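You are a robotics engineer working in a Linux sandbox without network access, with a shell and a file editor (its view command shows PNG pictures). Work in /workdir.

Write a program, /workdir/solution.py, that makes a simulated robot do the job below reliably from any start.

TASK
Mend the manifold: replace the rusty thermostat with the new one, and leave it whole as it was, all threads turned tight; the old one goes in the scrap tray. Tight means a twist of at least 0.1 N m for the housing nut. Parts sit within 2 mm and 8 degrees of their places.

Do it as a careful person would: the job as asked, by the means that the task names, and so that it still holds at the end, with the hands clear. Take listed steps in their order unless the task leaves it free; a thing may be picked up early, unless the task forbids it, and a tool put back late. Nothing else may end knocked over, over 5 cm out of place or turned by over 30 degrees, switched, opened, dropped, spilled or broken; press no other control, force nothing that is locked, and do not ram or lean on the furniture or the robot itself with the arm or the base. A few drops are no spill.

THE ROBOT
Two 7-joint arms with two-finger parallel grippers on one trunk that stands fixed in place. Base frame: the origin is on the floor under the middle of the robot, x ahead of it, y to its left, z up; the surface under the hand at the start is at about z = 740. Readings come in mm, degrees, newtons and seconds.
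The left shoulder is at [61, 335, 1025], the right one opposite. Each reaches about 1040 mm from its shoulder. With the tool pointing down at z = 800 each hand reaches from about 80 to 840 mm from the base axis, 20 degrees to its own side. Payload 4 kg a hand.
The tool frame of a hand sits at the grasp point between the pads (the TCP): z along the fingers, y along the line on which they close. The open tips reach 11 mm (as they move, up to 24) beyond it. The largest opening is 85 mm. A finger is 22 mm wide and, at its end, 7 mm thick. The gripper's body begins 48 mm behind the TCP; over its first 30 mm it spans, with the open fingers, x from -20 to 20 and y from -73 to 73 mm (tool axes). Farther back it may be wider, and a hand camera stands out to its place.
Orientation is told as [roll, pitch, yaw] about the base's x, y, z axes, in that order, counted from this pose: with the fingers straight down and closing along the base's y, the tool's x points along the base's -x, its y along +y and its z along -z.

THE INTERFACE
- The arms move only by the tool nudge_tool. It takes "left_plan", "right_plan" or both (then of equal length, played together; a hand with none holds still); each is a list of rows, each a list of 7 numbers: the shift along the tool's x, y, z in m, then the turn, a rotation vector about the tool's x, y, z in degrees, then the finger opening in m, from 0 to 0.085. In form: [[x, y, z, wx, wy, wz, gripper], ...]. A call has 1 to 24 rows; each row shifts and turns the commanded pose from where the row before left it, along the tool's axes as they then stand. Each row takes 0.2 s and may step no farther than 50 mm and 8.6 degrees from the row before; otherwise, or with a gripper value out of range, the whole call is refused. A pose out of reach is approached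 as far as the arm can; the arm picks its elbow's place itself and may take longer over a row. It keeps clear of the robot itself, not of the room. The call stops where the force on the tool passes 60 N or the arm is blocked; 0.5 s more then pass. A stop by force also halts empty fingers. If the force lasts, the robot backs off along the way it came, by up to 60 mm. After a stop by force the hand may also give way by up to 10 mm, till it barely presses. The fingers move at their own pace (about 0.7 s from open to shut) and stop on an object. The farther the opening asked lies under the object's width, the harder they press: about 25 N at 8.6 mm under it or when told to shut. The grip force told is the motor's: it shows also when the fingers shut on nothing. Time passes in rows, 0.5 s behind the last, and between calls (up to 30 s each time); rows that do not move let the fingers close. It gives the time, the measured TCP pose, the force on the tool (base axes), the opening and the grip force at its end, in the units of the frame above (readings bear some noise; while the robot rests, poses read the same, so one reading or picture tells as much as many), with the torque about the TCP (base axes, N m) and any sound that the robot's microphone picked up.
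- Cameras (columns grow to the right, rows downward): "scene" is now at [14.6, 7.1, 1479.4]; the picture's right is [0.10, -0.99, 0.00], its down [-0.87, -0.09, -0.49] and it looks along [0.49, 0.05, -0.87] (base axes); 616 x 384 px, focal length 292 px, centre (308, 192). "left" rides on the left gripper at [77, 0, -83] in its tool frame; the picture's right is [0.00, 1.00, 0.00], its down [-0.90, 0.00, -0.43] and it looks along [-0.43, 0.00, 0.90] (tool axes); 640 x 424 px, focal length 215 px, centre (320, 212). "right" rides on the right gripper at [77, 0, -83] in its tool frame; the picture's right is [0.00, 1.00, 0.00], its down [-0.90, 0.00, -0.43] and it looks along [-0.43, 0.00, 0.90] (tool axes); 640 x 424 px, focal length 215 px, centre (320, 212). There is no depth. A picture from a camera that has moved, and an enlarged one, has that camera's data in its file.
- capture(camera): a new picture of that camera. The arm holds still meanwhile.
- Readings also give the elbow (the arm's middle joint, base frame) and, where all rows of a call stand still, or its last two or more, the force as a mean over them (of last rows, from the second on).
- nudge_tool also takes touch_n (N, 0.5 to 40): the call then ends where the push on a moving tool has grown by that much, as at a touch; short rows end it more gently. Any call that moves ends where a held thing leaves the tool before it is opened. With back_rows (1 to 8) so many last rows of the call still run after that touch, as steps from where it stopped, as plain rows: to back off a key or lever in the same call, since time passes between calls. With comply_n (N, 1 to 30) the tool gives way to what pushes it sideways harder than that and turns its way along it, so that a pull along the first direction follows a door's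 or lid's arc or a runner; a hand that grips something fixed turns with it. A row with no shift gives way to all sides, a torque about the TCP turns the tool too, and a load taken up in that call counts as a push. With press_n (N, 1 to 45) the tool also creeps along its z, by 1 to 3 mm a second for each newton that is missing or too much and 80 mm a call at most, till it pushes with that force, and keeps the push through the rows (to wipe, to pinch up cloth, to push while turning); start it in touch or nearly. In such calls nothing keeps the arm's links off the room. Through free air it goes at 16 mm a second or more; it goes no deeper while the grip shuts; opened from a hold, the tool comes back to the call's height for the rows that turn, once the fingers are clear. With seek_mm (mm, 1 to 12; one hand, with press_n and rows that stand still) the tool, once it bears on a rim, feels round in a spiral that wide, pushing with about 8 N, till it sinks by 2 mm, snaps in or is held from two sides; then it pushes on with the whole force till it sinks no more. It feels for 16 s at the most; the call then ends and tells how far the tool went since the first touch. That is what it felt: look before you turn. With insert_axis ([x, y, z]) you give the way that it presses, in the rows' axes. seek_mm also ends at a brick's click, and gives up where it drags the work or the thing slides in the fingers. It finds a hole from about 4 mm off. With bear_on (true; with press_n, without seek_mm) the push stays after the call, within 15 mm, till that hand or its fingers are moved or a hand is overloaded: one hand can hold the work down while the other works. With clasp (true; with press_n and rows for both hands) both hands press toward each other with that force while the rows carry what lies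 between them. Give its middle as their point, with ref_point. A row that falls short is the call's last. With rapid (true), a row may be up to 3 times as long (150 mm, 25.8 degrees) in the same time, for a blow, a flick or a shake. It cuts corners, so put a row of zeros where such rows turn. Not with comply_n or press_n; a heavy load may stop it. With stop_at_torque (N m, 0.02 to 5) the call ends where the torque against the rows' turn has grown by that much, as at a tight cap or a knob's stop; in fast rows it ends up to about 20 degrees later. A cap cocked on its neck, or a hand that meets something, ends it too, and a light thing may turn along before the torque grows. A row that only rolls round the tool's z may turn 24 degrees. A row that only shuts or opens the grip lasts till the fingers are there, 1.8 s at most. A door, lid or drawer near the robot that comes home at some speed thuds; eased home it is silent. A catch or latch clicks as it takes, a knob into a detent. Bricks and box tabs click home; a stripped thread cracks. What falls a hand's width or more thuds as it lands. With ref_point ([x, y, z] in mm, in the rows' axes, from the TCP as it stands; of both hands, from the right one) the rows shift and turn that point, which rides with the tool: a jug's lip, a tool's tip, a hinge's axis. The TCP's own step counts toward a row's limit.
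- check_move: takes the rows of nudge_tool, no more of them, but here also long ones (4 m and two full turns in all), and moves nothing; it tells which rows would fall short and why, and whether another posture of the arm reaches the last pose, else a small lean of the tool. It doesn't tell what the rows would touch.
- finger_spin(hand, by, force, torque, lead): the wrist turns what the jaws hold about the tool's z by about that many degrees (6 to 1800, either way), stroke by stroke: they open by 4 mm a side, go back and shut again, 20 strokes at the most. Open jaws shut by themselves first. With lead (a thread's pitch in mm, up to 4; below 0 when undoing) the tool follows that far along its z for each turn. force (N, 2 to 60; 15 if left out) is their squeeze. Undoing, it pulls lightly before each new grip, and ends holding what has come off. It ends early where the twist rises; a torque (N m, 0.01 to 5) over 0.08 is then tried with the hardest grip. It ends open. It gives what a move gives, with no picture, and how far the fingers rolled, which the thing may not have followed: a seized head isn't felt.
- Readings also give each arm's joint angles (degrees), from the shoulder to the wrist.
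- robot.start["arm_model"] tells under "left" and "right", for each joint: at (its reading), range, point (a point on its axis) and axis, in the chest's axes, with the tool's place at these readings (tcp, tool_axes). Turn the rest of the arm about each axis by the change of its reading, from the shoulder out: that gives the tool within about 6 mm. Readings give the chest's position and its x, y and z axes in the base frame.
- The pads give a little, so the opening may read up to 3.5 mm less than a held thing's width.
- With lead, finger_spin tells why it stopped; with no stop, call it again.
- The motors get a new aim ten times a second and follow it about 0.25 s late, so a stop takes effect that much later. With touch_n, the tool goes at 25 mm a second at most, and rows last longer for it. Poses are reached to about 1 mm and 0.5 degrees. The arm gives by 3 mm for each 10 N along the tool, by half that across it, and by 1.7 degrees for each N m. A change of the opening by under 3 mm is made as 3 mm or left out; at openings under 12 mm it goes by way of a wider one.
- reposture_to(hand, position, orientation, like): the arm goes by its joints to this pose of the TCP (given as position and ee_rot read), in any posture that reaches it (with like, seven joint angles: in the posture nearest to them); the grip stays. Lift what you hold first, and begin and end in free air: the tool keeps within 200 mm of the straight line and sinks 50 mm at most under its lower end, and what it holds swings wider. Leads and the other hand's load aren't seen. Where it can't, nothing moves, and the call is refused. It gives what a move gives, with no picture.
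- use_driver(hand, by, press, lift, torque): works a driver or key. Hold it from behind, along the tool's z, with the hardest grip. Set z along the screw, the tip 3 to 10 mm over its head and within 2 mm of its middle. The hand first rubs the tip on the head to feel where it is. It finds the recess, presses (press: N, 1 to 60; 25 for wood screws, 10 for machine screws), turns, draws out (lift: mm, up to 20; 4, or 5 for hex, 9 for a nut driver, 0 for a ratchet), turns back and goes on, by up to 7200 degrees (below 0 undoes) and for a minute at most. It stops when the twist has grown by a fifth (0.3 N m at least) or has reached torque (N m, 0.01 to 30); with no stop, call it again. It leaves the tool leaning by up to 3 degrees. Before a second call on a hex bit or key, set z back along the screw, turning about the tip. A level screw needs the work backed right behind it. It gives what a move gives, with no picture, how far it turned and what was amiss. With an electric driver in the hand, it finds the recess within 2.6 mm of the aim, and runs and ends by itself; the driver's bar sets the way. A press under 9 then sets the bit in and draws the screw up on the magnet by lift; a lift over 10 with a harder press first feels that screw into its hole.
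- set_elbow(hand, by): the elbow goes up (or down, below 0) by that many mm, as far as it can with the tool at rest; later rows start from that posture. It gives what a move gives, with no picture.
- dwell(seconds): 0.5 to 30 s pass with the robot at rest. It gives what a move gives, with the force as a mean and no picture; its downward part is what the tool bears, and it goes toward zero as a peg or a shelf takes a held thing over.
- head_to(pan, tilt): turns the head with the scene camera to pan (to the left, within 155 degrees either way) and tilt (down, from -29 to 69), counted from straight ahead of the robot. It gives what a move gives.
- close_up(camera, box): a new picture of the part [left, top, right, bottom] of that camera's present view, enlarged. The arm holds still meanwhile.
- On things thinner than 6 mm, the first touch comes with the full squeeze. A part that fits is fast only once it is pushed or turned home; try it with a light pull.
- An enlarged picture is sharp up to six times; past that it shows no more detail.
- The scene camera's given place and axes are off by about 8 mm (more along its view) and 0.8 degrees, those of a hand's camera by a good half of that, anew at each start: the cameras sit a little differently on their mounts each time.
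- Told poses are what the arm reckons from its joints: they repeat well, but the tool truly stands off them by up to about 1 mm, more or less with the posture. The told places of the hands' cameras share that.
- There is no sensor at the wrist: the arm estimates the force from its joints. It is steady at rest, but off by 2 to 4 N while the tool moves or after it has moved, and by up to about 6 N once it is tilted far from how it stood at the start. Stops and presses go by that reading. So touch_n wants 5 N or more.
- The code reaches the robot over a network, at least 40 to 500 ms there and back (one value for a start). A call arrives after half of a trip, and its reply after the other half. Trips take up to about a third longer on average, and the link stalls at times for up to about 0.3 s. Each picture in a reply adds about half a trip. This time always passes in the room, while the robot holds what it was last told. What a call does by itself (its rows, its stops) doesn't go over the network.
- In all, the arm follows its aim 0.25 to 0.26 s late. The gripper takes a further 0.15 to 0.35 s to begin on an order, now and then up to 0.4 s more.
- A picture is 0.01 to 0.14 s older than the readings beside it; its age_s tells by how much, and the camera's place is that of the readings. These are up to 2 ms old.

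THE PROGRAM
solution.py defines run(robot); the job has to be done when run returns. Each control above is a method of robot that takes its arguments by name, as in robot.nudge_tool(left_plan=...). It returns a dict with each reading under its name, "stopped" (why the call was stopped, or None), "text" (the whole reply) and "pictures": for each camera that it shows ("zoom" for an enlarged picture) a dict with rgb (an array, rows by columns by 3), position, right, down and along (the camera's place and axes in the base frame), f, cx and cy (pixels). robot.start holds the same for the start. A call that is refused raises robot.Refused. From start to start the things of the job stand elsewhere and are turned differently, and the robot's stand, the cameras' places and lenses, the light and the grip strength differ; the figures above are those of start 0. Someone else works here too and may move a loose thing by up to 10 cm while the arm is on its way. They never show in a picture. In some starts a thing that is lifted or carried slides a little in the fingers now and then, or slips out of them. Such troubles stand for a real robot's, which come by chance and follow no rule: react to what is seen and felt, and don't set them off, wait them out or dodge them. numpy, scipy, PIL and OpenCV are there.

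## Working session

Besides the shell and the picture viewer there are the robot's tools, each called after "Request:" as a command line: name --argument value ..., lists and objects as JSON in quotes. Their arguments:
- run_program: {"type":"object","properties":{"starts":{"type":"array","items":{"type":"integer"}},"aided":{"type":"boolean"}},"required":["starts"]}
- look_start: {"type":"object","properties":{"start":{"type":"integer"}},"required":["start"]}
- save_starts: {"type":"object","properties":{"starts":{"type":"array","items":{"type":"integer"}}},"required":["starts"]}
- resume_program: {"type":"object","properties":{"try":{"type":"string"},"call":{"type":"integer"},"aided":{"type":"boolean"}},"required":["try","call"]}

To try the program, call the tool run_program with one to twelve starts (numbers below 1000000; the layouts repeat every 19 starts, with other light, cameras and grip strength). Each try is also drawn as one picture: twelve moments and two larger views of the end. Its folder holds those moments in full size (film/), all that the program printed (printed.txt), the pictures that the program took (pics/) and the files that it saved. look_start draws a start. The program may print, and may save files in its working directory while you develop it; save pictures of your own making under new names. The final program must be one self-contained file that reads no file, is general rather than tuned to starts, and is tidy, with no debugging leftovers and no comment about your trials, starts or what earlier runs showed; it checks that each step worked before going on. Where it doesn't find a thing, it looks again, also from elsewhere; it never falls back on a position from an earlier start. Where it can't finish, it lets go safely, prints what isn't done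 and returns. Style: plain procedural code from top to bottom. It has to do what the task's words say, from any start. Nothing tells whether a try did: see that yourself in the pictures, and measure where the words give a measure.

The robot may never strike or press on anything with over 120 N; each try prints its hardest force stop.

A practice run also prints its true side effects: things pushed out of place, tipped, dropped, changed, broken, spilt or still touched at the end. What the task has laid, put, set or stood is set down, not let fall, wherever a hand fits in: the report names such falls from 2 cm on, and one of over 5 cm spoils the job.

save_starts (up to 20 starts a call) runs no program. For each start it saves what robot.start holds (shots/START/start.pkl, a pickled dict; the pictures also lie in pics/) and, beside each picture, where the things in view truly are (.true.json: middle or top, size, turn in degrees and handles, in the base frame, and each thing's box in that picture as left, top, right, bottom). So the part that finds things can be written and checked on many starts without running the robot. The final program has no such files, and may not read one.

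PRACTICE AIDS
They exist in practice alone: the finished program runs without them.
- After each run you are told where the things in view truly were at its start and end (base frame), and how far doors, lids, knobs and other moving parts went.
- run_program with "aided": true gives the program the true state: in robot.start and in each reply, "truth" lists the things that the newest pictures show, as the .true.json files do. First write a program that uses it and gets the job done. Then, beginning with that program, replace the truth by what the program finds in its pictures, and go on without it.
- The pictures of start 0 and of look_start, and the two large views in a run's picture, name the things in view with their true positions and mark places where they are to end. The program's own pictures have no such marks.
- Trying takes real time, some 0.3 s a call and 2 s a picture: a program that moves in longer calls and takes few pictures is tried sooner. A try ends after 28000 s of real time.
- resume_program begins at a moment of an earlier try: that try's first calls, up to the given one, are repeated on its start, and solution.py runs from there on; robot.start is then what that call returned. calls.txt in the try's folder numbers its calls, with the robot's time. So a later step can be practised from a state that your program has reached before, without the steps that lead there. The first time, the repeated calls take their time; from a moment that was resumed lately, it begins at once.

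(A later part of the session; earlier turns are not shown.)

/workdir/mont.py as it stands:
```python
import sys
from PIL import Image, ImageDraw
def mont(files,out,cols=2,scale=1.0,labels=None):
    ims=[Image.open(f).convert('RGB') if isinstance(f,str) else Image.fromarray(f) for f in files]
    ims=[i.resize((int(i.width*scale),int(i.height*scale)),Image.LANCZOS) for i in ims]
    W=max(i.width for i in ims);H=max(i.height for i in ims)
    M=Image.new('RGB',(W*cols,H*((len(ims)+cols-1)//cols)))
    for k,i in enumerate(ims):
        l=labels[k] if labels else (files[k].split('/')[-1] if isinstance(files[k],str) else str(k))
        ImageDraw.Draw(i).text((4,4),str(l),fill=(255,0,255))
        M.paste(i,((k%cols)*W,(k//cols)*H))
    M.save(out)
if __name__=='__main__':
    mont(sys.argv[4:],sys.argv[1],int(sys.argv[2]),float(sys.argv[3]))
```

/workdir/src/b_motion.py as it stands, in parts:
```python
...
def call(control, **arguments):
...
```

Request:
run_program --starts '[0,1,3,8,11,16]' --aided true

```text
start 0: the program ran to its end; ended at 7261 s after 3935 calls; force stops 0; side effects: none; picture: runs/021_start0/film.png
truly, at the start (base frame, mm): water manifold middle [436.0, -94.0, 785.0], turned -57.0 degrees; thermostat middle [384.0, 294.0, 762.0], turned -149.0 degrees; thermostat housing middle [442.0, -90.0, 845.0], turned -57.0 degrees; housing nut middle [416.0, -51.0, 827.0], turned -57.0 degrees; housing nut middle [468.0, -129.0, 827.0], turned -57.0 degrees; scrap tray top [461.0, -308.0, 744.0], turned -92.0 degrees; spare part board middle [462.0, 241.0, 760.0], turned -56.0 degrees; thermostat leaflet middle [699.0, -4.0, 873.0], turned -80.0 degrees; scrap tray middle [461.0, -308.0, 754.0], turned -92.0 degrees
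truly, at the end (base frame, mm): water manifold middle [436.0, -94.0, 785.0], turned -57.0 degrees; thermostat middle [384.0, 294.0, 762.0], turned -149.0 degrees; thermostat housing middle [442.0, -90.0, 845.0], turned -57.0 degrees; housing nut middle [416.0, -51.0, 827.0], turned -56.0 degrees; housing nut middle [471.0, -170.0, 762.0], turned 50.0 degrees; scrap tray top [461.0, -308.0, 744.0], turned -92.0 degrees; scrap tray middle [461.0, -308.0, 754.0], turned -92.0 degrees; red plug middle [487.0, 567.0, 748.0], turned 0.0 degrees; spare part board middle [462.0, 241.0, 760.0], turned -56.0 degrees; red plug middle [522.0, 602.0, 748.0], turned 0.0 degrees; red plug middle [557.0, 572.0, 748.0], turned 0.0 degrees; red plug middle [592.0, 607.0, 748.0], turned 0.0 degrees; orange t-shirt middle [438.0, -720.0, 751.0], its own corners (two of the hem, then the upper outer ends) [[596.0, -674.0, 748.0], [596.0, -766.0, 750.0], [493.0, -820.0, 750.0], [493.0, -619.0, 750.0]], the middle of its top edge [621.0, -719.0, 742.0], 29% lying open; black plug middle [627.0, 617.0, 748.0], turned 0.0 degrees
drop 0 [-0.  0.  0.] 865
  regained 22 s
drop 1 [-0.  0.  0.] 915
  regained 87 s
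drop 2 [-4. -4.  0.] 925
  found [-215.  -75.    6.] tilt 0
  regained 62 s
drop 3 [-13.   8.   0.] 925
  found [-163. -194.  123.] tilt 79
Trouble: the first nut is no longer where it was
  found [26. 45. 40.] tilt 84
Trouble: the first nut is no longer where it was
Trouble: the first nut is nowhere to be seen
  found [19. 44. 47.] tilt 84
Trouble: the first nut is no longer where it was
Trouble: the first nut is nowhere to be seen
  found [-165. -208.  121.] tilt 104
Trouble: the first nut is no longer where it was
Trouble: the first nut is nowhere to be seen
  found [-182. -180.   85.] tilt 75
Trouble: the first nut is no longer where it was
  found [61. 46. 27.] tilt 84
Trouble: there is no room for the hand at the first nut
Trouble: the first nut is nowhere to be seen
  LOST 6850 s

start 1: the program ran to its end; ended at 6581 s after 4089 calls; force stops 0; side effects: none; picture: runs/021_start1/film.png
truly, at the start (base frame, mm): water manifold middle [597.0, 12.0, 785.0], turned -82.0 degrees; thermostat middle [575.0, 295.0, 773.0], turned -162.0 degrees; thermostat housing middle [605.0, 13.0, 845.0], turned -82.0 degrees; housing nut middle [598.0, 60.0, 827.0], turned -82.0 degrees; housing nut middle [611.0, -33.0, 827.0], turned -82.0 degrees; scrap tray top [543.0, -306.0, 744.0], turned -99.0 degrees; scrap tray middle [543.0, -306.0, 754.0], turned -99.0 degrees; spare part board middle [519.0, 277.0, 760.0], turned -108.0 degrees
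truly, at the end (base frame, mm): water manifold middle [597.0, 12.0, 785.0], turned -82.0 degrees; thermostat middle [575.0, 295.0, 773.0], turned -162.0 degrees; thermostat housing middle [605.0, 13.0, 845.0], turned -82.0 degrees; housing nut middle [598.0, 60.0, 827.0], turned -82.0 degrees; housing nut middle [534.0, 32.0, 748.0], turned 60.0 degrees; scrap tray top [543.0, -306.0, 744.0], turned -99.0 degrees; spare part board middle [519.0, 277.0, 760.0], turned -108.0 degrees; scrap tray middle [543.0, -306.0, 754.0], turned -99.0 degrees; red plug middle [587.0, 567.0, 748.0], turned 0.0 degrees; red plug middle [622.0, 602.0, 748.0], turned 0.0 degrees; red plug middle [657.0, 572.0, 748.0], turned 0.0 degrees
drop 0 [-0. -0.  0.] 865
  regained 20 s
drop 1 [0. 0. 0.] 915
  regained 21 s
drop 2 [1. 6. 0.] 925
Trouble: the first nut is nowhere to be seen
Trouble: the first nut is nowhere to be seen
Trouble: the first nut is nowhere to be seen
Trouble: the first nut is nowhere to be seen
Trouble: the first nut is nowhere to be seen
Trouble: the first nut is nowhere to be seen
Trouble: the first nut is nowhere to be seen
Trouble: the first nut is nowhere to be seen
Trouble: the first nut is nowhere to be seen
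Trouble: the first nut is nowhere to be seen
  LOST 6302 s

start 3: the program ran to its end; ended at 864 s after 473 calls; force stops 0; side effects: none; picture: runs/021_start3/film.png
truly, at the start (base frame, mm): water manifold middle [368.0, -96.0, 785.0], turned -92.0 degrees; thermostat middle [391.0, 247.0, 774.0], turned -122.0 degrees; thermostat housing middle [375.0, -96.0, 845.0], turned -92.0 degrees; housing nut middle [377.0, -49.0, 827.0], turned -92.0 degrees; housing nut middle [374.0, -143.0, 827.0], turned -92.0 degrees; scrap tray top [410.0, -349.0, 744.0], turned -99.0 degrees; thermostat leaflet middle [631.0, -64.0, 873.0], turned -80.0 degrees; scrap tray middle [410.0, -349.0, 754.0], turned -99.0 degrees; spare part board middle [365.0, 280.0, 760.0], turned -84.0 degrees
truly, at the end (base frame, mm): water manifold middle [368.0, -96.0, 785.0], turned -92.0 degrees; thermostat middle [391.0, 247.0, 774.0], turned -122.0 degrees; thermostat housing middle [375.0, -96.0, 845.0], turned -92.0 degrees; housing nut middle [377.0, -49.0, 827.0], turned -92.0 degrees; housing nut middle [240.0, -350.0, 748.0], turned 115.0 degrees; scrap tray top [410.0, -349.0, 744.0], turned -99.0 degrees; scrap tray middle [410.0, -349.0, 754.0], turned -99.0 degrees; red plug middle [437.0, 567.0, 748.0], turned 0.0 degrees; spare part board middle [365.0, 280.0, 760.0], turned -84.0 degrees; red plug middle [507.0, 572.0, 748.0], turned 0.0 degrees; red plug middle [472.0, 602.0, 748.0], turned 0.0 degrees; red plug middle [542.0, 607.0, 748.0], turned 0.0 degrees; black plug middle [577.0, 617.0, 748.0], turned 0.0 degrees; orange t-shirt middle [388.0, -720.0, 751.0], its own corners (two of the hem, then the upper outer ends) [[546.0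, -674.0, 748.0], [546.0, -766.0, 750.0], [443.0, -820.0, 750.0], [443.0, -619.0, 750.0]], the middle of its top edge [571.0, -719.0, 742.0], 29% lying open
drop 0 [-0. -0.  0.] 865
  regained 20 s
drop 1 [-0. -0.  0.] 915
  regained 18 s
drop 2 [-4.  5.  0.] 925
  found [-259.  126.    9.] tilt 102
Trouble: the right arm did not get there (out of reach)
  found [-259.  125.    9.] tilt 102
Trouble: the right arm did not get there (out of reach)
  found [-259.  126.    9.] tilt 102
Trouble: the right arm did not get there (out of reach)
  found [-259.  125.   10.] tilt 102
Trouble: the right arm did not get there (out of reach)
  found [-259.  125.    9.] tilt 102
Trouble: the right arm did not get there (out of reach)
  found [-259.  125.   10.] tilt 102
Trouble: the right arm did not get there (out of reach)
  found [-259.  126.    8.] tilt 103
Trouble: the right arm did not get there (out of reach)
  found [-259.  126.    9.] tilt 102
Trouble: the right arm did not get there (out of reach)
  found [-259.  126.    9.] tilt 102
Trouble: the right arm did not get there (out of reach)
  found [-259.  126.    8.] tilt 103
Trouble: the right arm did not get there (out of reach)
  LOST 604 s

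start 8: the program ran to its end; ended at 701 s after 372 calls; force stops 0; side effects: none; picture: runs/021_start8/film.png
truly, at the start (base frame, mm): water manifold middle [311.0, 106.0, 785.0], turned -83.0 degrees; thermostat middle [480.0, 344.0, 763.0], turned -164.0 degrees; thermostat housing middle [318.0, 107.0, 845.0], turned -83.0 degrees; housing nut middle [312.0, 153.0, 827.0], turned -83.0 degrees; housing nut middle [324.0, 60.0, 827.0], turned -83.0 degrees; rusty thermostat middle [318.0, 107.0, 805.0], turned -83.0 degrees; scrap tray top [382.0, -242.0, 744.0], turned -86.0 degrees; thermostat leaflet middle [623.0, 85.0, 873.0], turned -81.0 degrees; spare part board middle [393.0, 358.0, 760.0], turned -92.0 degrees; scrap tray middle [382.0, -242.0, 754.0], turned -86.0 degrees
truly, at the end (base frame, mm): water manifold middle [311.0, 106.0, 785.0], turned -83.0 degrees; thermostat middle [480.0, 344.0, 763.0], turned -164.0 degrees; thermostat housing middle [318.0, 107.0, 845.0], turned -83.0 degrees; housing nut middle [312.0, 153.0, 827.0], turned -83.0 degrees; housing nut middle [458.0, -8.0, 747.0], turned 136.0 degrees; rusty thermostat middle [318.0, 107.0, 805.0], turned -83.0 degrees; scrap tray top [382.0, -242.0, 744.0], turned -86.0 degrees; spare part board middle [393.0, 358.0, 760.0], turned -92.0 degrees; orange t-shirt middle [388.0, -620.0, 751.0], its own corners (two of the hem, then the upper outer ends) [[546.0, -574.0, 748.0], [546.0, -666.0, 750.0], [443.0, -720.0, 750.0], [443.0, -519.0, 750.0]], the middle of its top edge [571.0, -619.0, 742.0], 29% lying open; scrap tray middle [382.0, -242.0, 754.0], turned -86.0 degrees; red plug middle [437.0, 667.0, 748.0], turned 0.0 degrees; red plug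 middle [507.0, 672.0, 748.0], turned 0.0 degrees; red plug middle [472.0, 702.0, 748.0], turned 0.0 degrees
drop 0 [-0.  0.  0.] 865
  regained 20 s
drop 1 [-0. -0.  0.] 915
  regained 21 s
drop 2 [-5. -2.  0.] 925
Trouble: the right arm did not get there (out of reach)
Trouble: the right arm did not get there (out of reach)
Trouble: the right arm did not get there (out of reach)
Trouble: the right arm did not get there (out of reach)
Trouble: the right arm did not get there (out of reach)
Trouble: the right arm did not get there (out of reach)
Trouble: the right arm did not get there (out of reach)
Trouble: the right arm did not get there (out of reach)
Trouble: the right arm did not get there (out of reach)
Trouble: the right arm did not get there (out of reach)
  LOST 428 s

start 11: the program ran to its end; ended at 6772 s after 3974 calls; force stops 0; side effects: none; picture: runs/021_start11/film.png
truly, at the start (base frame, mm): water manifold middle [429.0, -15.0, 785.0], turned -37.0 degrees; thermostat middle [401.0, 359.0, 777.0], turned -98.0 degrees; thermostat housing middle [433.0, -9.0, 845.0], turned -37.0 degrees; housing nut middle [396.0, 20.0, 827.0], turned -37.0 degrees; housing nut middle [471.0, -37.0, 827.0], turned -37.0 degrees; rusty thermostat middle [433.0, -9.0, 805.0], turned -37.0 degrees; scrap tray top [413.0, -267.0, 744.0], turned -101.0 degrees; spare part board middle [401.0, 359.0, 760.0], turned -98.0 degrees; thermostat leaflet middle [705.0, 48.0, 873.0], turned -83.0 degrees; scrap tray middle [413.0, -267.0, 754.0], turned -101.0 degrees
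truly, at the end (base frame, mm): water manifold middle [429.0, -15.0, 785.0], turned -37.0 degrees; thermostat middle [401.0, 359.0, 777.0], turned -98.0 degrees; thermostat housing middle [433.0, -9.0, 845.0], turned -37.0 degrees; housing nut middle [396.0, 20.0, 827.0], turned -37.0 degrees; housing nut middle [464.0, -72.0, 783.0], turned -17.0 degrees; scrap tray top [413.0, -267.0, 744.0], turned -101.0 degrees; spare part board middle [401.0, 359.0, 760.0], turned -98.0 degrees; scrap tray middle [413.0, -267.0, 754.0], turned -101.0 degrees; orange t-shirt middle [438.0, -620.0, 751.0], its own corners (two of the hem, then the upper outer ends) [[595.0, -574.0, 748.0], [595.0, -666.0, 750.0], [493.0, -720.0, 750.0], [493.0, -519.0, 750.0]], the middle of its top edge [621.0, -620.0, 742.0], 29% lying open; red plug middle [487.0, 667.0, 748.0], turned 0.0 degrees; red plug middle [557.0, 672.0, 748.0], turned 0.0 degrees; red plug middle [522.0, 702.0, 748.0], turned 0.0 degrees
drop 0 [-0. -0.  0.] 865
  regained 19 s
drop 1 [-0. -0.  0.] 915
  regained 19 s
drop 2 [-2.  5.  0.] 925
Trouble: the first nut is nowhere to be seen
  found [18. 48. 19.] tilt 97
Trouble: there is no room for the hand at the first nut
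  found [-252. -112.  130.] tilt 105
Trouble: the first nut is no longer where it was
Trouble: the first nut is nowhere to be seen
Trouble: the first nut is nowhere to be seen
Trouble: the first nut is nowhere to be seen
Trouble: the first nut is nowhere to be seen
Trouble: the first nut is nowhere to be seen
Trouble: the first nut is nowhere to be seen
Trouble: the first nut is nowhere to be seen
  LOST 6502 s

start 16: the program ran to its end; ended at 1020 s after 512 calls; force stops 0; side effects: outlet nut is still touched; picture: runs/021_start16/film.png
truly, at the start (base frame, mm): water manifold middle [359.0, -62.0, 785.0], turned -46.0 degrees; thermostat middle [413.0, 297.0, 774.0], turned -35.0 degrees; thermostat housing middle [365.0, -56.0, 845.0], turned -46.0 degrees; housing nut middle [332.0, -23.0, 827.0], turned -46.0 degrees; housing nut middle [397.0, -90.0, 827.0], turned -46.0 degrees; rusty thermostat middle [365.0, -56.0, 805.0], turned -46.0 degrees; scrap tray top [386.0, -318.0, 744.0], turned -114.0 degrees; thermostat leaflet middle [637.0, 43.0, 873.0], turned -84.0 degrees; scrap tray middle [386.0, -318.0, 754.0], turned -114.0 degrees; spare part board middle [383.0, 332.0, 760.0], turned -109.0 degrees
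truly, at the end (base frame, mm): water manifold middle [359.0, -62.0, 785.0], turned -46.0 degrees; thermostat middle [413.0, 297.0, 774.0], turned -35.0 degrees; thermostat housing middle [364.0, -57.0, 845.0], turned -46.0 degrees; housing nut middle [332.0, -23.0, 827.0], turned -46.0 degrees; housing nut middle [354.0, 132.0, 787.0], turned 5.0 degrees; scrap tray top [386.0, -318.0, 744.0], turned -114.0 degrees; spare part board middle [383.0, 332.0, 760.0], turned -109.0 degrees; thermostat leaflet middle [637.0, 43.0, 873.0], turned -84.0 degrees; red plug middle [437.0, 617.0, 748.0], turned 0.0 degrees; red plug middle [507.0, 622.0, 748.0], turned 0.0 degrees; red plug middle [472.0, 652.0, 748.0], turned 0.0 degrees; red plug middle [542.0, 657.0, 748.0], turned 0.0 degrees; black plug middle [577.0, 667.0, 748.0], turned 0.0 degrees
drop 0 [-0.  0.  0.] 865
  regained 25 s
drop 1 [ 0. -0.  0.] 915
  regained 23 s
drop 2 [-1. -6.  0.] 925
  found [62. 48. 17.] tilt 77
Trouble: there is no room for the hand at the first nut
  found [ -36. -141.    7.] tilt 92
Trouble: the right arm did not get there (out of reach)
Trouble: the right arm did not get there (out of reach)
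Trouble: the right arm did not get there (out of reach)
Trouble: the right arm did not get there (out of reach)
Trouble: the right arm did not get there (out of reach)
Trouble: the right arm did not get there (out of reach)
Trouble: the right arm did not get there (out of reach)
Trouble: the right arm did not get there (out of reach)
Trouble: the right arm did not get there (out of reach)
  LOST 721 s
Trouble: the right arm did not get there (out of reach)
Trouble: the right arm did not get there (out of reach)
Trouble: the right arm did not get there (out of reach)
Trouble: the right arm did not get there (out of reach)
Trouble: the right arm did not get there (out of reach)
Trouble: the right arm did not get there (out of reach)
Trouble: the right arm did not get there (out of reach)
Trouble: the right arm did not get there (out of reach)
Trouble: the right arm did not get there (out of reach)
Trouble: the right arm did not get there (out of reach)
```

```bash
cd /workdir; for s in 1 0 11; do echo == $s; awk '/DROP [23] /{n=0; p=1} p&&n++<42' runs/021_start$s/log.txt | tail -42 | cut -c1-200 | sed 's/| w .*//' ; done
```

```text
== 1
 266.6 r DROP 2 6 83.01 925  
 273.0 r seat score 0.66 at [604.34  13.17 812.  ] tilt 0.0 yaw 98.2 
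 275.2 r drift [ 0.44 -1.36 -0.5 ] [-0.04  0.3  -0.02]  
 279.3 r nut on stud score 0.33 at [614.49 -34.38 818.84] tilt 0.0 yaw 169.7 | off [ 16.49 -94.38  -2.66] tilt 0 dyaw -18 
 283.3 r recognise 1 first nut 0.38 score 0.43 at [619.09 -37.54 841.92] tilt 21.0 yaw 94.2 | off [ 22.28 -95.98  20.06] tilt 0 dyaw 26 
 287.8 r recognise 1 first nut 0.28 score 0.39 at [608.21  -5.62 867.05] tilt 104.6 yaw -4.4 | off [  9.91 -60.3   38.66] tilt 0 dyaw -12 
 293.2 r recognise 1 first nut 0.3 score 0.69 at [576.    32.01 878.25] tilt 103.9 yaw -69.6 | off [-21.28 -33.28  49.93] tilt 0 dyaw -18 
 295.8 r recognise 1 first nut 0.89 score 0.86 at [597.29  60.46 821.75] tilt 0.0 yaw 8.8 | off [-0.71  0.46  0.25] tilt 0 dyaw 1 
 297.3 r recognise 1 first nut 0.34 score 0.75 at [526.98  35.58 743.9 ] tilt 92.1 yaw 65.8 | off [-1.94  1.48 -4.3 ] tilt 93 dyaw -24 
 297.3 r lookout [605.24 -34.63 748.  ] 0 [array([532.06,  33.48, 743.7 ]), array([576.72,  26.72, 876.93])]  
 301.9 r recognise 1 first nut 0.36 score 0.62 at [554.35  56.64 824.23] tilt 89.0 yaw 7.6 | off [-42.91  -8.81  -2.68] tilt 0 dyaw -0 
 307.3 r recognise 2 first nut 0.24 score 0.40 at [549.36  47.82 805.89] tilt 89.6 yaw -171.9 | off [-49.43  -6.73 -21.07] tilt 0 dyaw 0 
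 307.3 r recognise 1 first nut 0.29 score 0.64 at [547.51  35.44 783.87] tilt 93.1 yaw 99.0 | off [18.94  4.23 35.58] tilt 93 dyaw 9 
 315.4 r recognise 2 first nut 0.2 score 0.41 at [547.65  32.18 772.85] tilt 91.4 yaw 97.2 | off [19.11  0.87 24.71] tilt 93 dyaw 7 
 315.4 r recognise 1 first nut 0.31 score 0.69 at [527.57  35.49 744.46] tilt 90.5 yaw -110.2 | off [-1.39  1.29 -3.58] tilt 93 dyaw -20 
 321.3 r recognise 1 first nut 0.28 score 0.34 at [589.68  40.42 873.38] tilt 8.5 yaw 174.0 | off [ -8.21 -20.38  51.82] tilt 0 dyaw -14 
 325.5 r recognise 1 first nut 0.22 score 0.43 at [552.06 -61.06 722.41] tilt 104.2 yaw 107.8 | off [ 23.25 -91.82 -26.94] tilt 93 dyaw 18 
 332.4 r recognise 1 first nut 0.29 score 0.74 at [527.89  36.29 746.3 ] tilt 93.4 yaw -86.3 | off [-1.08  2.08 -2.03] tilt 93 dyaw 4 
 334.7 r recognise 1 first nut 0.3 score 0.63 at [558.15  11.73 839.5 ] tilt 66.1 yaw 86.9 | off [-40.56 -43.29  14.73] tilt 0 dyaw 19 
 336.9 r recognise 1 first nut 0.23 score 0.54 at [ 721.23 -116.56  854.62] tilt 107.2 yaw 111.4 | off [ 117.98 -176.33   26.  ] tilt 0 dyaw -17 
 339.5 r recognise 1 first nut 0.23 score 0.38 at [357.73 -78.   752.69] tilt 55.2 yaw 139.0 | off [-180.78 -109.95    7.83] tilt 93 dyaw -11 
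 339.5 r lookout [605.24 -34.63 748.  ] -75 [array([532.92,  34.08, 745.97]), array([557.44,  16.71, 841.73])]  
 345.1 r recognise 1 first nut 0.38 score 0.64 at [548.37  49.84 806.42] tilt 91.7 yaw -171.0 | off [-50.4   -4.72 -20.75] tilt 0 dyaw 1 
 350.4 r recognise 2 first nut 0.24 score 0.42 at [554.07  52.95 818.35] tilt 92.1 yaw 96.6 | off [-49.37  -7.82  -8.85] tilt 0 dyaw 29 
 350.4 r recognise 1 first nut 0.24 score 0.61 at [553.53  55.77 821.33] tilt 90.9 yaw 98.7 | off [-49.91  -5.04  -5.76] tilt 0 dyaw -29 
 356.7 r recognise 2 first nut 0.2 score 0.39 at [544.16  41.62 799.32] tilt 88.5 yaw 91.5 | off [15.61 10.4  51.47] tilt 93 dyaw 2 
 356.7 r recognise 1 first nut 0.29 score 0.66 at [565.21  38.26 858.9 ] tilt 103.6 yaw -4.9 | off [-32.03 -27.03  30.61] tilt 0 dyaw -13 
 361.4 r drift [-0.24 -1.11 -0.6 ] [-0.03  0.1  -0.14]  
 362.5 r recognise 1 first nut 0.25 score 0.45 at [565.94  27.73 845.33] tilt 108.0 yaw 105.2 | off [-26.88 -31.54  16.63] tilt 0 dyaw -23 
 365.3 r drift [ 0.06 -1.11 -0.5 ] [ 0.1  -0.01  0.06]  
 366.4 r recognise 1 first nut 0.12 score 0.54 at [557.14  21.57 844.5 ] tilt 94.1 yaw 142.0 | off [-35.41 -37.75  17.1 ] tilt 0 dyaw 14 
 369.2 r drift [-0.25 -1.05  0.7 ] [-0.  -0.2 -0. ]  
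 370.6 r recognise 1 first nut 0.36 score 0.66 at [549.31  45.5  806.41] tilt 85.5 yaw -173.8 | off [-49.54  -9.09 -20.16] tilt 0 dyaw -2 
 372.9 r recognise 1 first nut 0.78 score 1.00 at [597.64  60.15 822.74] tilt 171.2 yaw -1.0 | off [-0.41  0.99 -9.69] tilt 0 dyaw -9 
 375.4 r recognise 1 first nut 0.21 score 0.59 at [ 753.   -125.75  743.62] tilt 77.5 yaw 153.9 | off [ 152.92 -190.71  -82.19] tilt 0 dyaw 26 
 375.4 r lookout [605.24 -34.63 748.  ] 75 [array([548.46,  50.91, 806.84]), array([ 750.92, -130.71,  744.81])]  
 379.7 r recognise 1 first nut 0.34 score 0.58 at [552.25  64.55 817.56] tilt 78.7 yaw 6.8 | off [-44.98  -0.78  -8.36] tilt 0 dyaw -1 
 385.2 r recognise 2 first nut 0.25 score 0.39 at [544.5   52.15 792.16] tilt 100.9 yaw -158.4 | off [ 9.7  25.49 43.11] tilt 93 dyaw -8 
 385.2 r recognise 1 first nut 0.29 score 0.67 at [551.82  51.74 828.46] tilt 94.2 yaw 97.1 | off [-51.6   -9.05   1.06] tilt 0 dyaw 29 
 393.1 r recognise 2 first nut 0.2 score 0.47 at [542.58  41.28 806.72] tilt 86.4 yaw 83.0 | off [-49.99 -17.92 -19.93] tilt 0 dyaw 15 
 393.1 r recognise 1 first nut 0.29 score 0.64 at [565.89  42.61 854.38] tilt 102.3 yaw -134.3 | off [-31.38 -22.72  26.21] tilt 0 dyaw -22 
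 398.1 r lookout (360, -150) 0 []  
== 0
 402.9 r DROP 3 15 149.02 925  
 409.1 r seat score 0.71 at [441.53 -90.43 812.  ] tilt 0.0 yaw 123.5 
 416.6 r nut on stud score 0.34 at [ 471.32 -129.1   819.31] tilt 0.0 yaw 120.0 | off [ 0.32 40.9  62.81] tilt 93 dyaw -20 
 420.5 r recognise 1 first nut 0.37 score 0.64 at [ 491.81 -132.14  850.36] tilt 170.2 yaw -156.0 | off [19.91 38.12 82.94] tilt 93 dyaw 4 
 426.6 r recognise 2 first nut 0.25 score 0.41 at [ 489.5  -131.57  841.86] tilt 166.9 yaw 68.7 | off [17.35 38.92 74.51] tilt 93 dyaw -11 
 426.6 r recognise 1 first nut 0.34 score 0.63 at [ 480.28 -128.62  850.49] tilt 74.9 yaw 45.6 | off [12.24 36.97 89.93] tilt 93 dyaw 26 
 433.5 r recognise 2 first nut 0.23 score 0.40 at [ 475.96 -133.45  844.49] tilt 71.3 yaw 149.9 | off [ 7.82 32.19 84.25] tilt 93 dyaw 10 
 433.5 r recognise 1 first nut 0.44 score 0.46 at [443.87 -96.15 740.69] tilt 52.9 yaw 127.6 | off [-22.77  73.43 -18.  ] tilt 93 dyaw -12 
 440.2 r recognise 1 first nut 0.42 score 0.66 at [ 490.71 -181.47  802.99] tilt 86.9 yaw 32.5 | off [16.68 -6.89 41.29] tilt 93 dyaw 13 
 443.1 r recognise 1 first nut 0.28 score 0.67 at [ 396.3  -101.97  812.41] tilt 66.8 yaw 40.9 | off [-22.47 -46.73 -12.43] tilt 0 dyaw 7 
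 446.0 r recognise 1 first nut 0.27 score 0.69 at [472.37 158.73 754.39] tilt 49.5 yaw 170.2 | off [ 54.03 213.2  -69.04] tilt 0 dyaw 16 
 448.8 r recognise 1 first nut 0.22 score 0.68 at [499.35 187.41 744.31] tilt 50.1 yaw 12.9 | off [ 81.02 241.92 -79.16] tilt 0 dyaw -21 
 448.8 r lookout [ 468.38 -143.52  748.  ] 0 [array([470.03, 162.2 , 757.96]), array([497.02, 190.92, 747.84]), array([393.53, -97.73, 814.57]), array([ 487.68, -176.89,  803.29])]  
 454.7 r recognise 1 first nut 0.15 score 0.44 at [476.27 174.36 803.46] tilt 98.7 yaw 26.5 | off [ 63.32 220.86 -24.37] tilt 0 dyaw -7 
 459.8 r recognise 1 first nut 0.17 score 0.39 at [456.19 202.48 866.57] tilt 104.1 yaw -113.6 | off [ 44.65 256.42  38.23] tilt 0 dyaw -28 
 465.0 r recognise 1 first nut 0.21 score 0.30 at [524.94 222.88 870.37] tilt 88.1 yaw 61.2 | off [112.03 269.33  43.56] tilt 0 dyaw 27 
 469.1 r drift [ 1.08 -0.62  0.  ] [0.   0.   0.09]  
 470.3 r recognise 1 first nut 0.12 score 0.30 at [498.93 216.25 800.86] tilt 75.4 yaw 60.0 | off [ 85.93 262.85 -24.76] tilt 0 dyaw 26 
 475.3 r drift [-0.03 -1.17 -0.5 ] [ 0.21  0.07 -0.17]  
 476.6 r recognise 1 first nut 0.24 score 0.36 at [397.94 -70.36 855.56] tilt 93.8 yaw -144.6 | off [-15.06 -23.96  28.19] tilt 0 dyaw 1 
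 481.5 r recognise 1 first nut 0.3 score 0.65 at [ 408.78 -112.38  785.56] tilt 84.8 yaw 67.2 | off [-11.8  -64.39 -40.95] tilt 0 dyaw -27 
 489.2 r recognise 2 first nut 0.2 score 0.52 at [ 400.5  -124.43  764.63] tilt 97.5 yaw -64.9 | off [-66.07  48.75   1.91] tilt 93 dyaw -25 
 489.2 r recognise 1 first nut 0.26 score 0.69 at [ 396.66 -123.31  746.44] tilt 98.5 yaw -68.6 | off [-69.77  49.64 -16.37] tilt 93 dyaw -29 
 496.4 r recognise 1 first nut 0.43 score 0.58 at [ 490.58 -150.72  838.83] tilt 92.6 yaw -138.4 | off [22.53 14.65 76.58] tilt 93 dyaw 22 
 502.4 r recognise 2 first nut 0.2 score 0.35 at [ 487.68 -151.89  823.3 ] tilt 92.9 yaw 34.3 | off [19.69 13.51 61.03] tilt 93 dyaw 14 
 502.4 r recognise 1 first nut 0.16 score 0.55 at [ 473.26 -128.47  859.93] tilt 72.0 yaw 61.6 | off [ 5.41 37.35 99.63] tilt 93 dyaw -18 
 509.2 r recognise 2 first nut 0.29 score 0.35 at [ 495.9  -147.04  854.6 ] tilt 93.4 yaw -1.8 | off [27.88 18.35 92.28] tilt 93 dyaw -22 
 509.2 r recognise 1 first nut 0.32 score 0.66 at [ 497.9  -149.47  853.37] tilt 161.2 yaw -157.9 | off [25.51 21.63 86.16] tilt 93 dyaw 2 
 516.6 r recognise 1 first nut 0.3 score 0.68 at [376.92 -82.81 753.62] tilt 67.1 yaw 62.2 | off [-41.9  -27.6  -71.23] tilt 0 dyaw 28 
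 519.6 r recognise 1 first nut 0.36 score 0.66 at [ 466.78 -175.17  864.92] tilt 95.8 yaw 3.4 | off [ -1.18  -9.71 102.37] tilt 93 dyaw -17 
 522.5 r recognise 1 first nut 0.29 score 0.60 at [ 645.28 -115.29  764.14] tilt 92.3 yaw 20.9 | off [176.12  49.53   1.92] tilt 93 dyaw 1 
 525.5 r recognise 1 first nut 0.77 score 0.75 at [416.41 -51.3  822.8 ] tilt 0.0 yaw 32.8 | off [ 0.41 -0.3   1.3 ] tilt 0 dyaw -1 
 525.5 r lookout [ 468.38 -143.52  748.  ] -75 [array([374.1 , -78.6 , 755.77]), array([ 469.82, -179.71,  864.37]), array([ 647.12, -120.47,  763.92])]  
 532.7 r recognise 1 first nut 0.3 score 0.63 at [380.52 -91.25 724.61] tilt 74.2 yaw 86.7 | off [ -39.89  -43.18 -100.89] tilt 0 dyaw -7 
 538.9 r recognise 2 first nut 0.23 score 0.45 at [389.85 -91.89 748.46] tilt 80.5 yaw 109.8 | off [-30.66 -43.92 -77.63] tilt 0 dyaw 16 
 538.9 r recognise 1 first nut 0.33 score 0.75 at [391.01 -85.33 776.88] tilt 81.6 yaw 131.1 | off [-29.54 -37.32 -49.32] tilt 0 dyaw -23 
 548.0 r recognise 2 first nut 0.26 score 0.48 at [389.17 -83.24 774.72] tilt 81.3 yaw 126.2 | off [-31.3  -35.33 -51.45] tilt 0 dyaw -28 
 548.0 r recognise 1 first nut 0.29 score 0.69 at [ 402.56 -103.98  811.49] tilt 87.8 yaw -51.8 | off [-18.04 -55.98 -15.3 ] tilt 0 dyaw -26 
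 555.0 r recognise 1 first nut 0.16 score 0.36 at [ 458.36 -165.82  809.18] tilt 71.4 yaw 135.9 | off [-17.03   1.36  48.93] tilt 93 dyaw -4 
 560.0 r recognise 1 first nut 0.15 score 0.73 at [ 458.52 -232.34  771.69] tilt 117.3 yaw -166.2 | off [-12.29 -57.46   7.17] tilt 93 dyaw -6 
 567.7 r recognise 2 first nut 0.15 score 0.43 at [ 453.42 -230.95  760.94] tilt 105.0 yaw -2.6 | off [-17.79 -66.26  -2.48] tilt 93 dyaw -23 
 567.7 r recognise 1 first nut 0.19 score 0.73 at [ 450.2  -231.43  763.27] tilt 104.9 yaw -178.7 | off [-21.01 -66.74  -0.14] tilt 93 dyaw -19 
== 11
 261.3 r DROP 2 6 114.53 925  
 265.4 r seat score 0.72 at [433.47  -9.95 812.  ] tilt 0.0 yaw 142.8 
 272.0 r nut on stud score 0.30 at [473.51 -38.11 816.41] tilt 0.0 yaw 98.4 | off [ 9.51 33.89 38.91] tilt 96 dyaw 25 
 275.6 r recognise 1 first nut 0.38 score 0.65 at [495.92 -46.25 852.96] tilt 169.7 yaw -56.9 | off [31.03 26.18 64.55] tilt 96 dyaw -10 
 281.2 r recognise 2 first nut 0.24 score 0.33 at [498.63 -46.9  862.09] tilt 178.5 yaw 69.6 | off [34.49 25.13 73.59] tilt 96 dyaw -3 
 281.2 r recognise 1 first nut 0.35 score 0.58 at [507.41 -32.06 862.64] tilt 90.1 yaw -131.0 | off [39.27 43.56 79.64] tilt 96 dyaw -24 
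 289.3 r recognise 2 first nut 0.2 score 0.32 at [512.42 -25.89 872.43] tilt 91.6 yaw 53.6 | off [44.03 49.43 89.28] tilt 96 dyaw -19 
 289.3 r recognise 1 first nut 0.15 score 0.49 at [492.49 -27.1  849.5 ] tilt 108.5 yaw 168.5 | off [25.34 40.74 64.75] tilt 96 dyaw -25 
 296.4 r recognise 1 first nut 0.4 score 0.50 at [476.43 -67.12 831.7 ] tilt 84.2 yaw -8.5 | off [11.26 -0.46 49.26] tilt 96 dyaw -22 
 298.9 r recognise 1 first nut 0.26 score 0.73 at [395.11 -35.79 814.69] tilt 66.9 yaw 54.4 | off [ -4.92 -52.73 -10.15] tilt 0 dyaw 1 
 301.7 r recognise 1 first nut 0.23 score 0.58 at [630.22 -63.35 853.79] tilt 90.4 yaw -172.9 | off [165.57  14.12  70.76] tilt 96 dyaw -6 
 304.5 r recognise 1 first nut 0.29 score 0.57 at [636.36  73.66 749.54] tilt 77.4 yaw 57.6 | off [177.71 145.21 -32.25] tilt 96 dyaw -15 
 304.5 r lookout [469.25 -44.06 748.  ] 0 [array([391.08, -32.73, 816.85]), array([629.57, -57.88, 853.76]), array([641.71,  73.21, 750.75])]  
 308.8 r recognise 1 first nut 0.25 score 0.61 at [370.54 -29.66 793.56] tilt 108.2 yaw 37.6 | off [-21.28 -52.79 -35.16] tilt 0 dyaw -15 
 314.6 r recognise 2 first nut 0.14 score 0.37 at [375.94 -26.22 800.3 ] tilt 109.8 yaw -14.3 | off [-15.94 -49.36 -28.57] tilt 0 dyaw -7 
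 314.6 r recognise 1 first nut 0.26 score 0.54 at [367.47 -38.29 761.15] tilt 94.8 yaw 59.1 | off [-32.89 -54.97 -66.31] tilt 0 dyaw 6 
 321.4 r recognise 2 first nut 0.16 score 0.55 at [367.91 -30.65 789.18] tilt 108.1 yaw 12.0 | off [-23.88 -53.75 -39.52] tilt 0 dyaw 19 
 321.4 r recognise 1 first nut 0.29 score 0.66 at [388.6  -58.24 820.5 ] tilt 80.4 yaw 141.1 | off [ -4.15 -73.9   -5.58] tilt 0 dyaw 28 
 328.0 r recognise 1 first nut 0.29 score 0.62 at [360.85 -18.15 750.06] tilt 110.2 yaw 0.8 | off [-31.08 -41.32 -78.83] tilt 0 dyaw 8 
 330.5 r recognise 1 first nut 0.39 score 0.75 at [448.62 -94.66 831.55] tilt 87.6 yaw 140.3 | off [-12.07 -18.28  48.78] tilt 96 dyaw 7 
 333.2 r recognise 1 first nut 0.89 score 0.87 at [395.61  18.67 821.9 ] tilt 0.0 yaw 53.0 | off [-0.39 -1.33  0.4 ] tilt 0 dyaw 0 
 334.8 r recognise 1 first nut 0.33 score 0.68 at [375.12 -39.64 853.33] tilt 87.5 yaw -16.4 | off [-17.53 -55.28  26.57] tilt 0 dyaw -9 
 334.8 r lookout [469.25 -44.06 748.  ] -75 [array([451.93, -90.28, 831.78]), array([378.47, -35.28, 853.57]), array([364.92, -21.32, 748.17])]  
 340.6 r recognise 1 first nut 0.21 score 0.50 at [432.14 -87.32 781.89] tilt 65.4 yaw 143.6 | off [-36.86 -15.21   1.18] tilt 96 dyaw 11 
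 344.8 r recognise 1 first nut 0.08 score 0.29 at [447.42 -88.03 869.04] tilt 106.8 yaw 178.4 | off [-11.32 -16.01  84.46] tilt 96 dyaw -15 
 348.9 r recognise 1 first nut 0.17 score 0.43 at [389.32 -31.67 881.18] tilt 64.1 yaw 45.8 | off [-11.62 -51.91  56.59] tilt 0 dyaw -7 
 353.4 r recognise 1 first nut 0.18 score 0.47 at [385.94 -42.01 819.47] tilt 78.5 yaw 89.1 | off [ -4.67 -62.01  -6.44] tilt 0 dyaw -24 
 358.2 r recognise 1 first nut 0.29 score 0.69 at [350.67 -20.39 705.86] tilt 72.8 yaw 105.2 | off [ -48.49  -44.59 -119.52] tilt 0 dyaw -8 
 363.8 r recognise 2 first nut 0.13 score 0.39 at [350.37 -18.15 710.72] tilt 72.3 yaw -24.6 | off [ -48.81  -42.32 -114.6 ] tilt 0 dyaw -18 
 363.8 r recognise 1 first nut 0.27 score 0.60 at [339.42   7.86 835.59] tilt 89.2 yaw 140.7 | off [-59.92 -16.51   8.66] tilt 0 dyaw 28 
 371.8 r recognise 2 first nut 0.17 score 0.36 at [344.44   4.2  826.93] tilt 93.0 yaw 141.1 | off [-54.96 -20.12  -0.35] tilt 0 dyaw 28 
 371.8 r recognise 1 first nut 0.17 score 0.50 at [363.84  10.16 861.35] tilt 66.2 yaw 145.0 | off [-37.19  -9.81  36.57] tilt 0 dyaw -28 
 378.5 r recognise 1 first nut 0.35 score 0.50 at [460.27 -70.39 822.2 ] tilt 107.2 yaw -111.2 | off [-0.79  5.97 37.57] tilt 96 dyaw -4 
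 381.1 r recognise 1 first nut 0.24 score 0.58 at [372.41 -23.73 799.58] tilt 101.8 yaw 52.3 | off [-19.28 -46.96 -28.54] tilt 0 dyaw -1 
 383.6 r recognise 1 first nut 0.85 score 0.84 at [396.63  18.43 823.46] tilt 0.0 yaw 172.7 | off [ 0.63 -1.57  1.96] tilt 0 dyaw -0 
 385.2 r recognise 1 first nut 0.18 score 0.53 at [622.8  -52.35 834.86] tilt 108.3 yaw 112.7 | off [153.61  19.09  50.14] tilt 96 dyaw -20 
 385.2 r lookout [469.25 -44.06 748.  ] 75 [array([376.72, -26.96, 798.46])]  
 390.1 r recognise 1 first nut 0.26 score 0.55 at [353.24 -40.4  730.92] tilt 85.6 yaw 53.9 | off [-47.14 -57.1  -95.66] tilt 0 dyaw 1 
 394.4 r recognise 1 first nut 0.25 score 0.67 at [381.43 -18.92 785.26] tilt 83.7 yaw 68.4 | off [-17.87 -43.28 -41.13] tilt 0 dyaw 15 
 399.9 r recognise 2 first nut 0.21 score 0.57 at [382.45 -38.5  761.72] tilt 98.0 yaw -48.4 | off [-10.25 -54.17 -66.04] tilt 0 dyaw 19 
 399.9 r recognise 1 first nut 0.27 score 0.62 at [375.59 -11.48 799.9 ] tilt 84.3 yaw 145.8 | off [-23.76 -35.8  -26.55] tilt 0 dyaw -27 
 406.4 r recognise 1 first nut 0.29 score 0.60 at [387.85 -55.38 852.84] tilt 72.6 yaw -152.4 | off [-12.44 -72.36  27.48] tilt 0 dyaw -25 
```

```bash
cd /workdir && cat > pk.py <<'E'
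import glob
def pics(run):
    """(time, file) of every picture taken by a close_up or capture call."""
    calls=[l.split() for l in open(f'runs/{run}/calls.txt')]
    times=[(float(c[1]),c[3]) for c in calls if c[3] in('close_up','capture')]
    files=[f for f in sorted(glob.glob(f'runs/{run}/pics/*.png'),key=lambda f:int(f.split('/')[-1].split('_')[0])) if not f.split('/')[-1].startswith('000_')]
    return [(t,f) for (t,k),f in zip(times,files)]
def near(run,t,kind=''):
    return min((p for p in pics(run) if kind in p[1]),key=lambda p:abs(p[0]-t))[1]
E
python3 - <<'E'
import sys; sys.path.insert(0,'/workdir')
from pk import *
from mont import mont
for r in ('021_start1','021_start0','021_start11'): print(r,len(pics(r)), pics(r)[-1])
L=[('021_start1',291,'right'),('021_start1',297.3,'zoom'),('021_start1',301.9,'zoom'),('021_start0',437,'right'),('021_start0',440.2,'zoom'),('021_start0',446,'zoom'),('021_start11',294,'right'),('021_start11',296.4,'zoom'),('021_start11',330.5,'zoom')]
mont([near(*l) for l in L],'tmp/m.png',3,0.9)
E
```

```text
021_start1 1578 (6570.7, 'runs/021_start1/pics/4177_zoom.png')
021_start0 1484 (7255.2, 'runs/021_start0/pics/4026_zoom.png')
021_start11 1538 (6764.6, 'runs/021_start11/pics/4064_zoom.png')
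```

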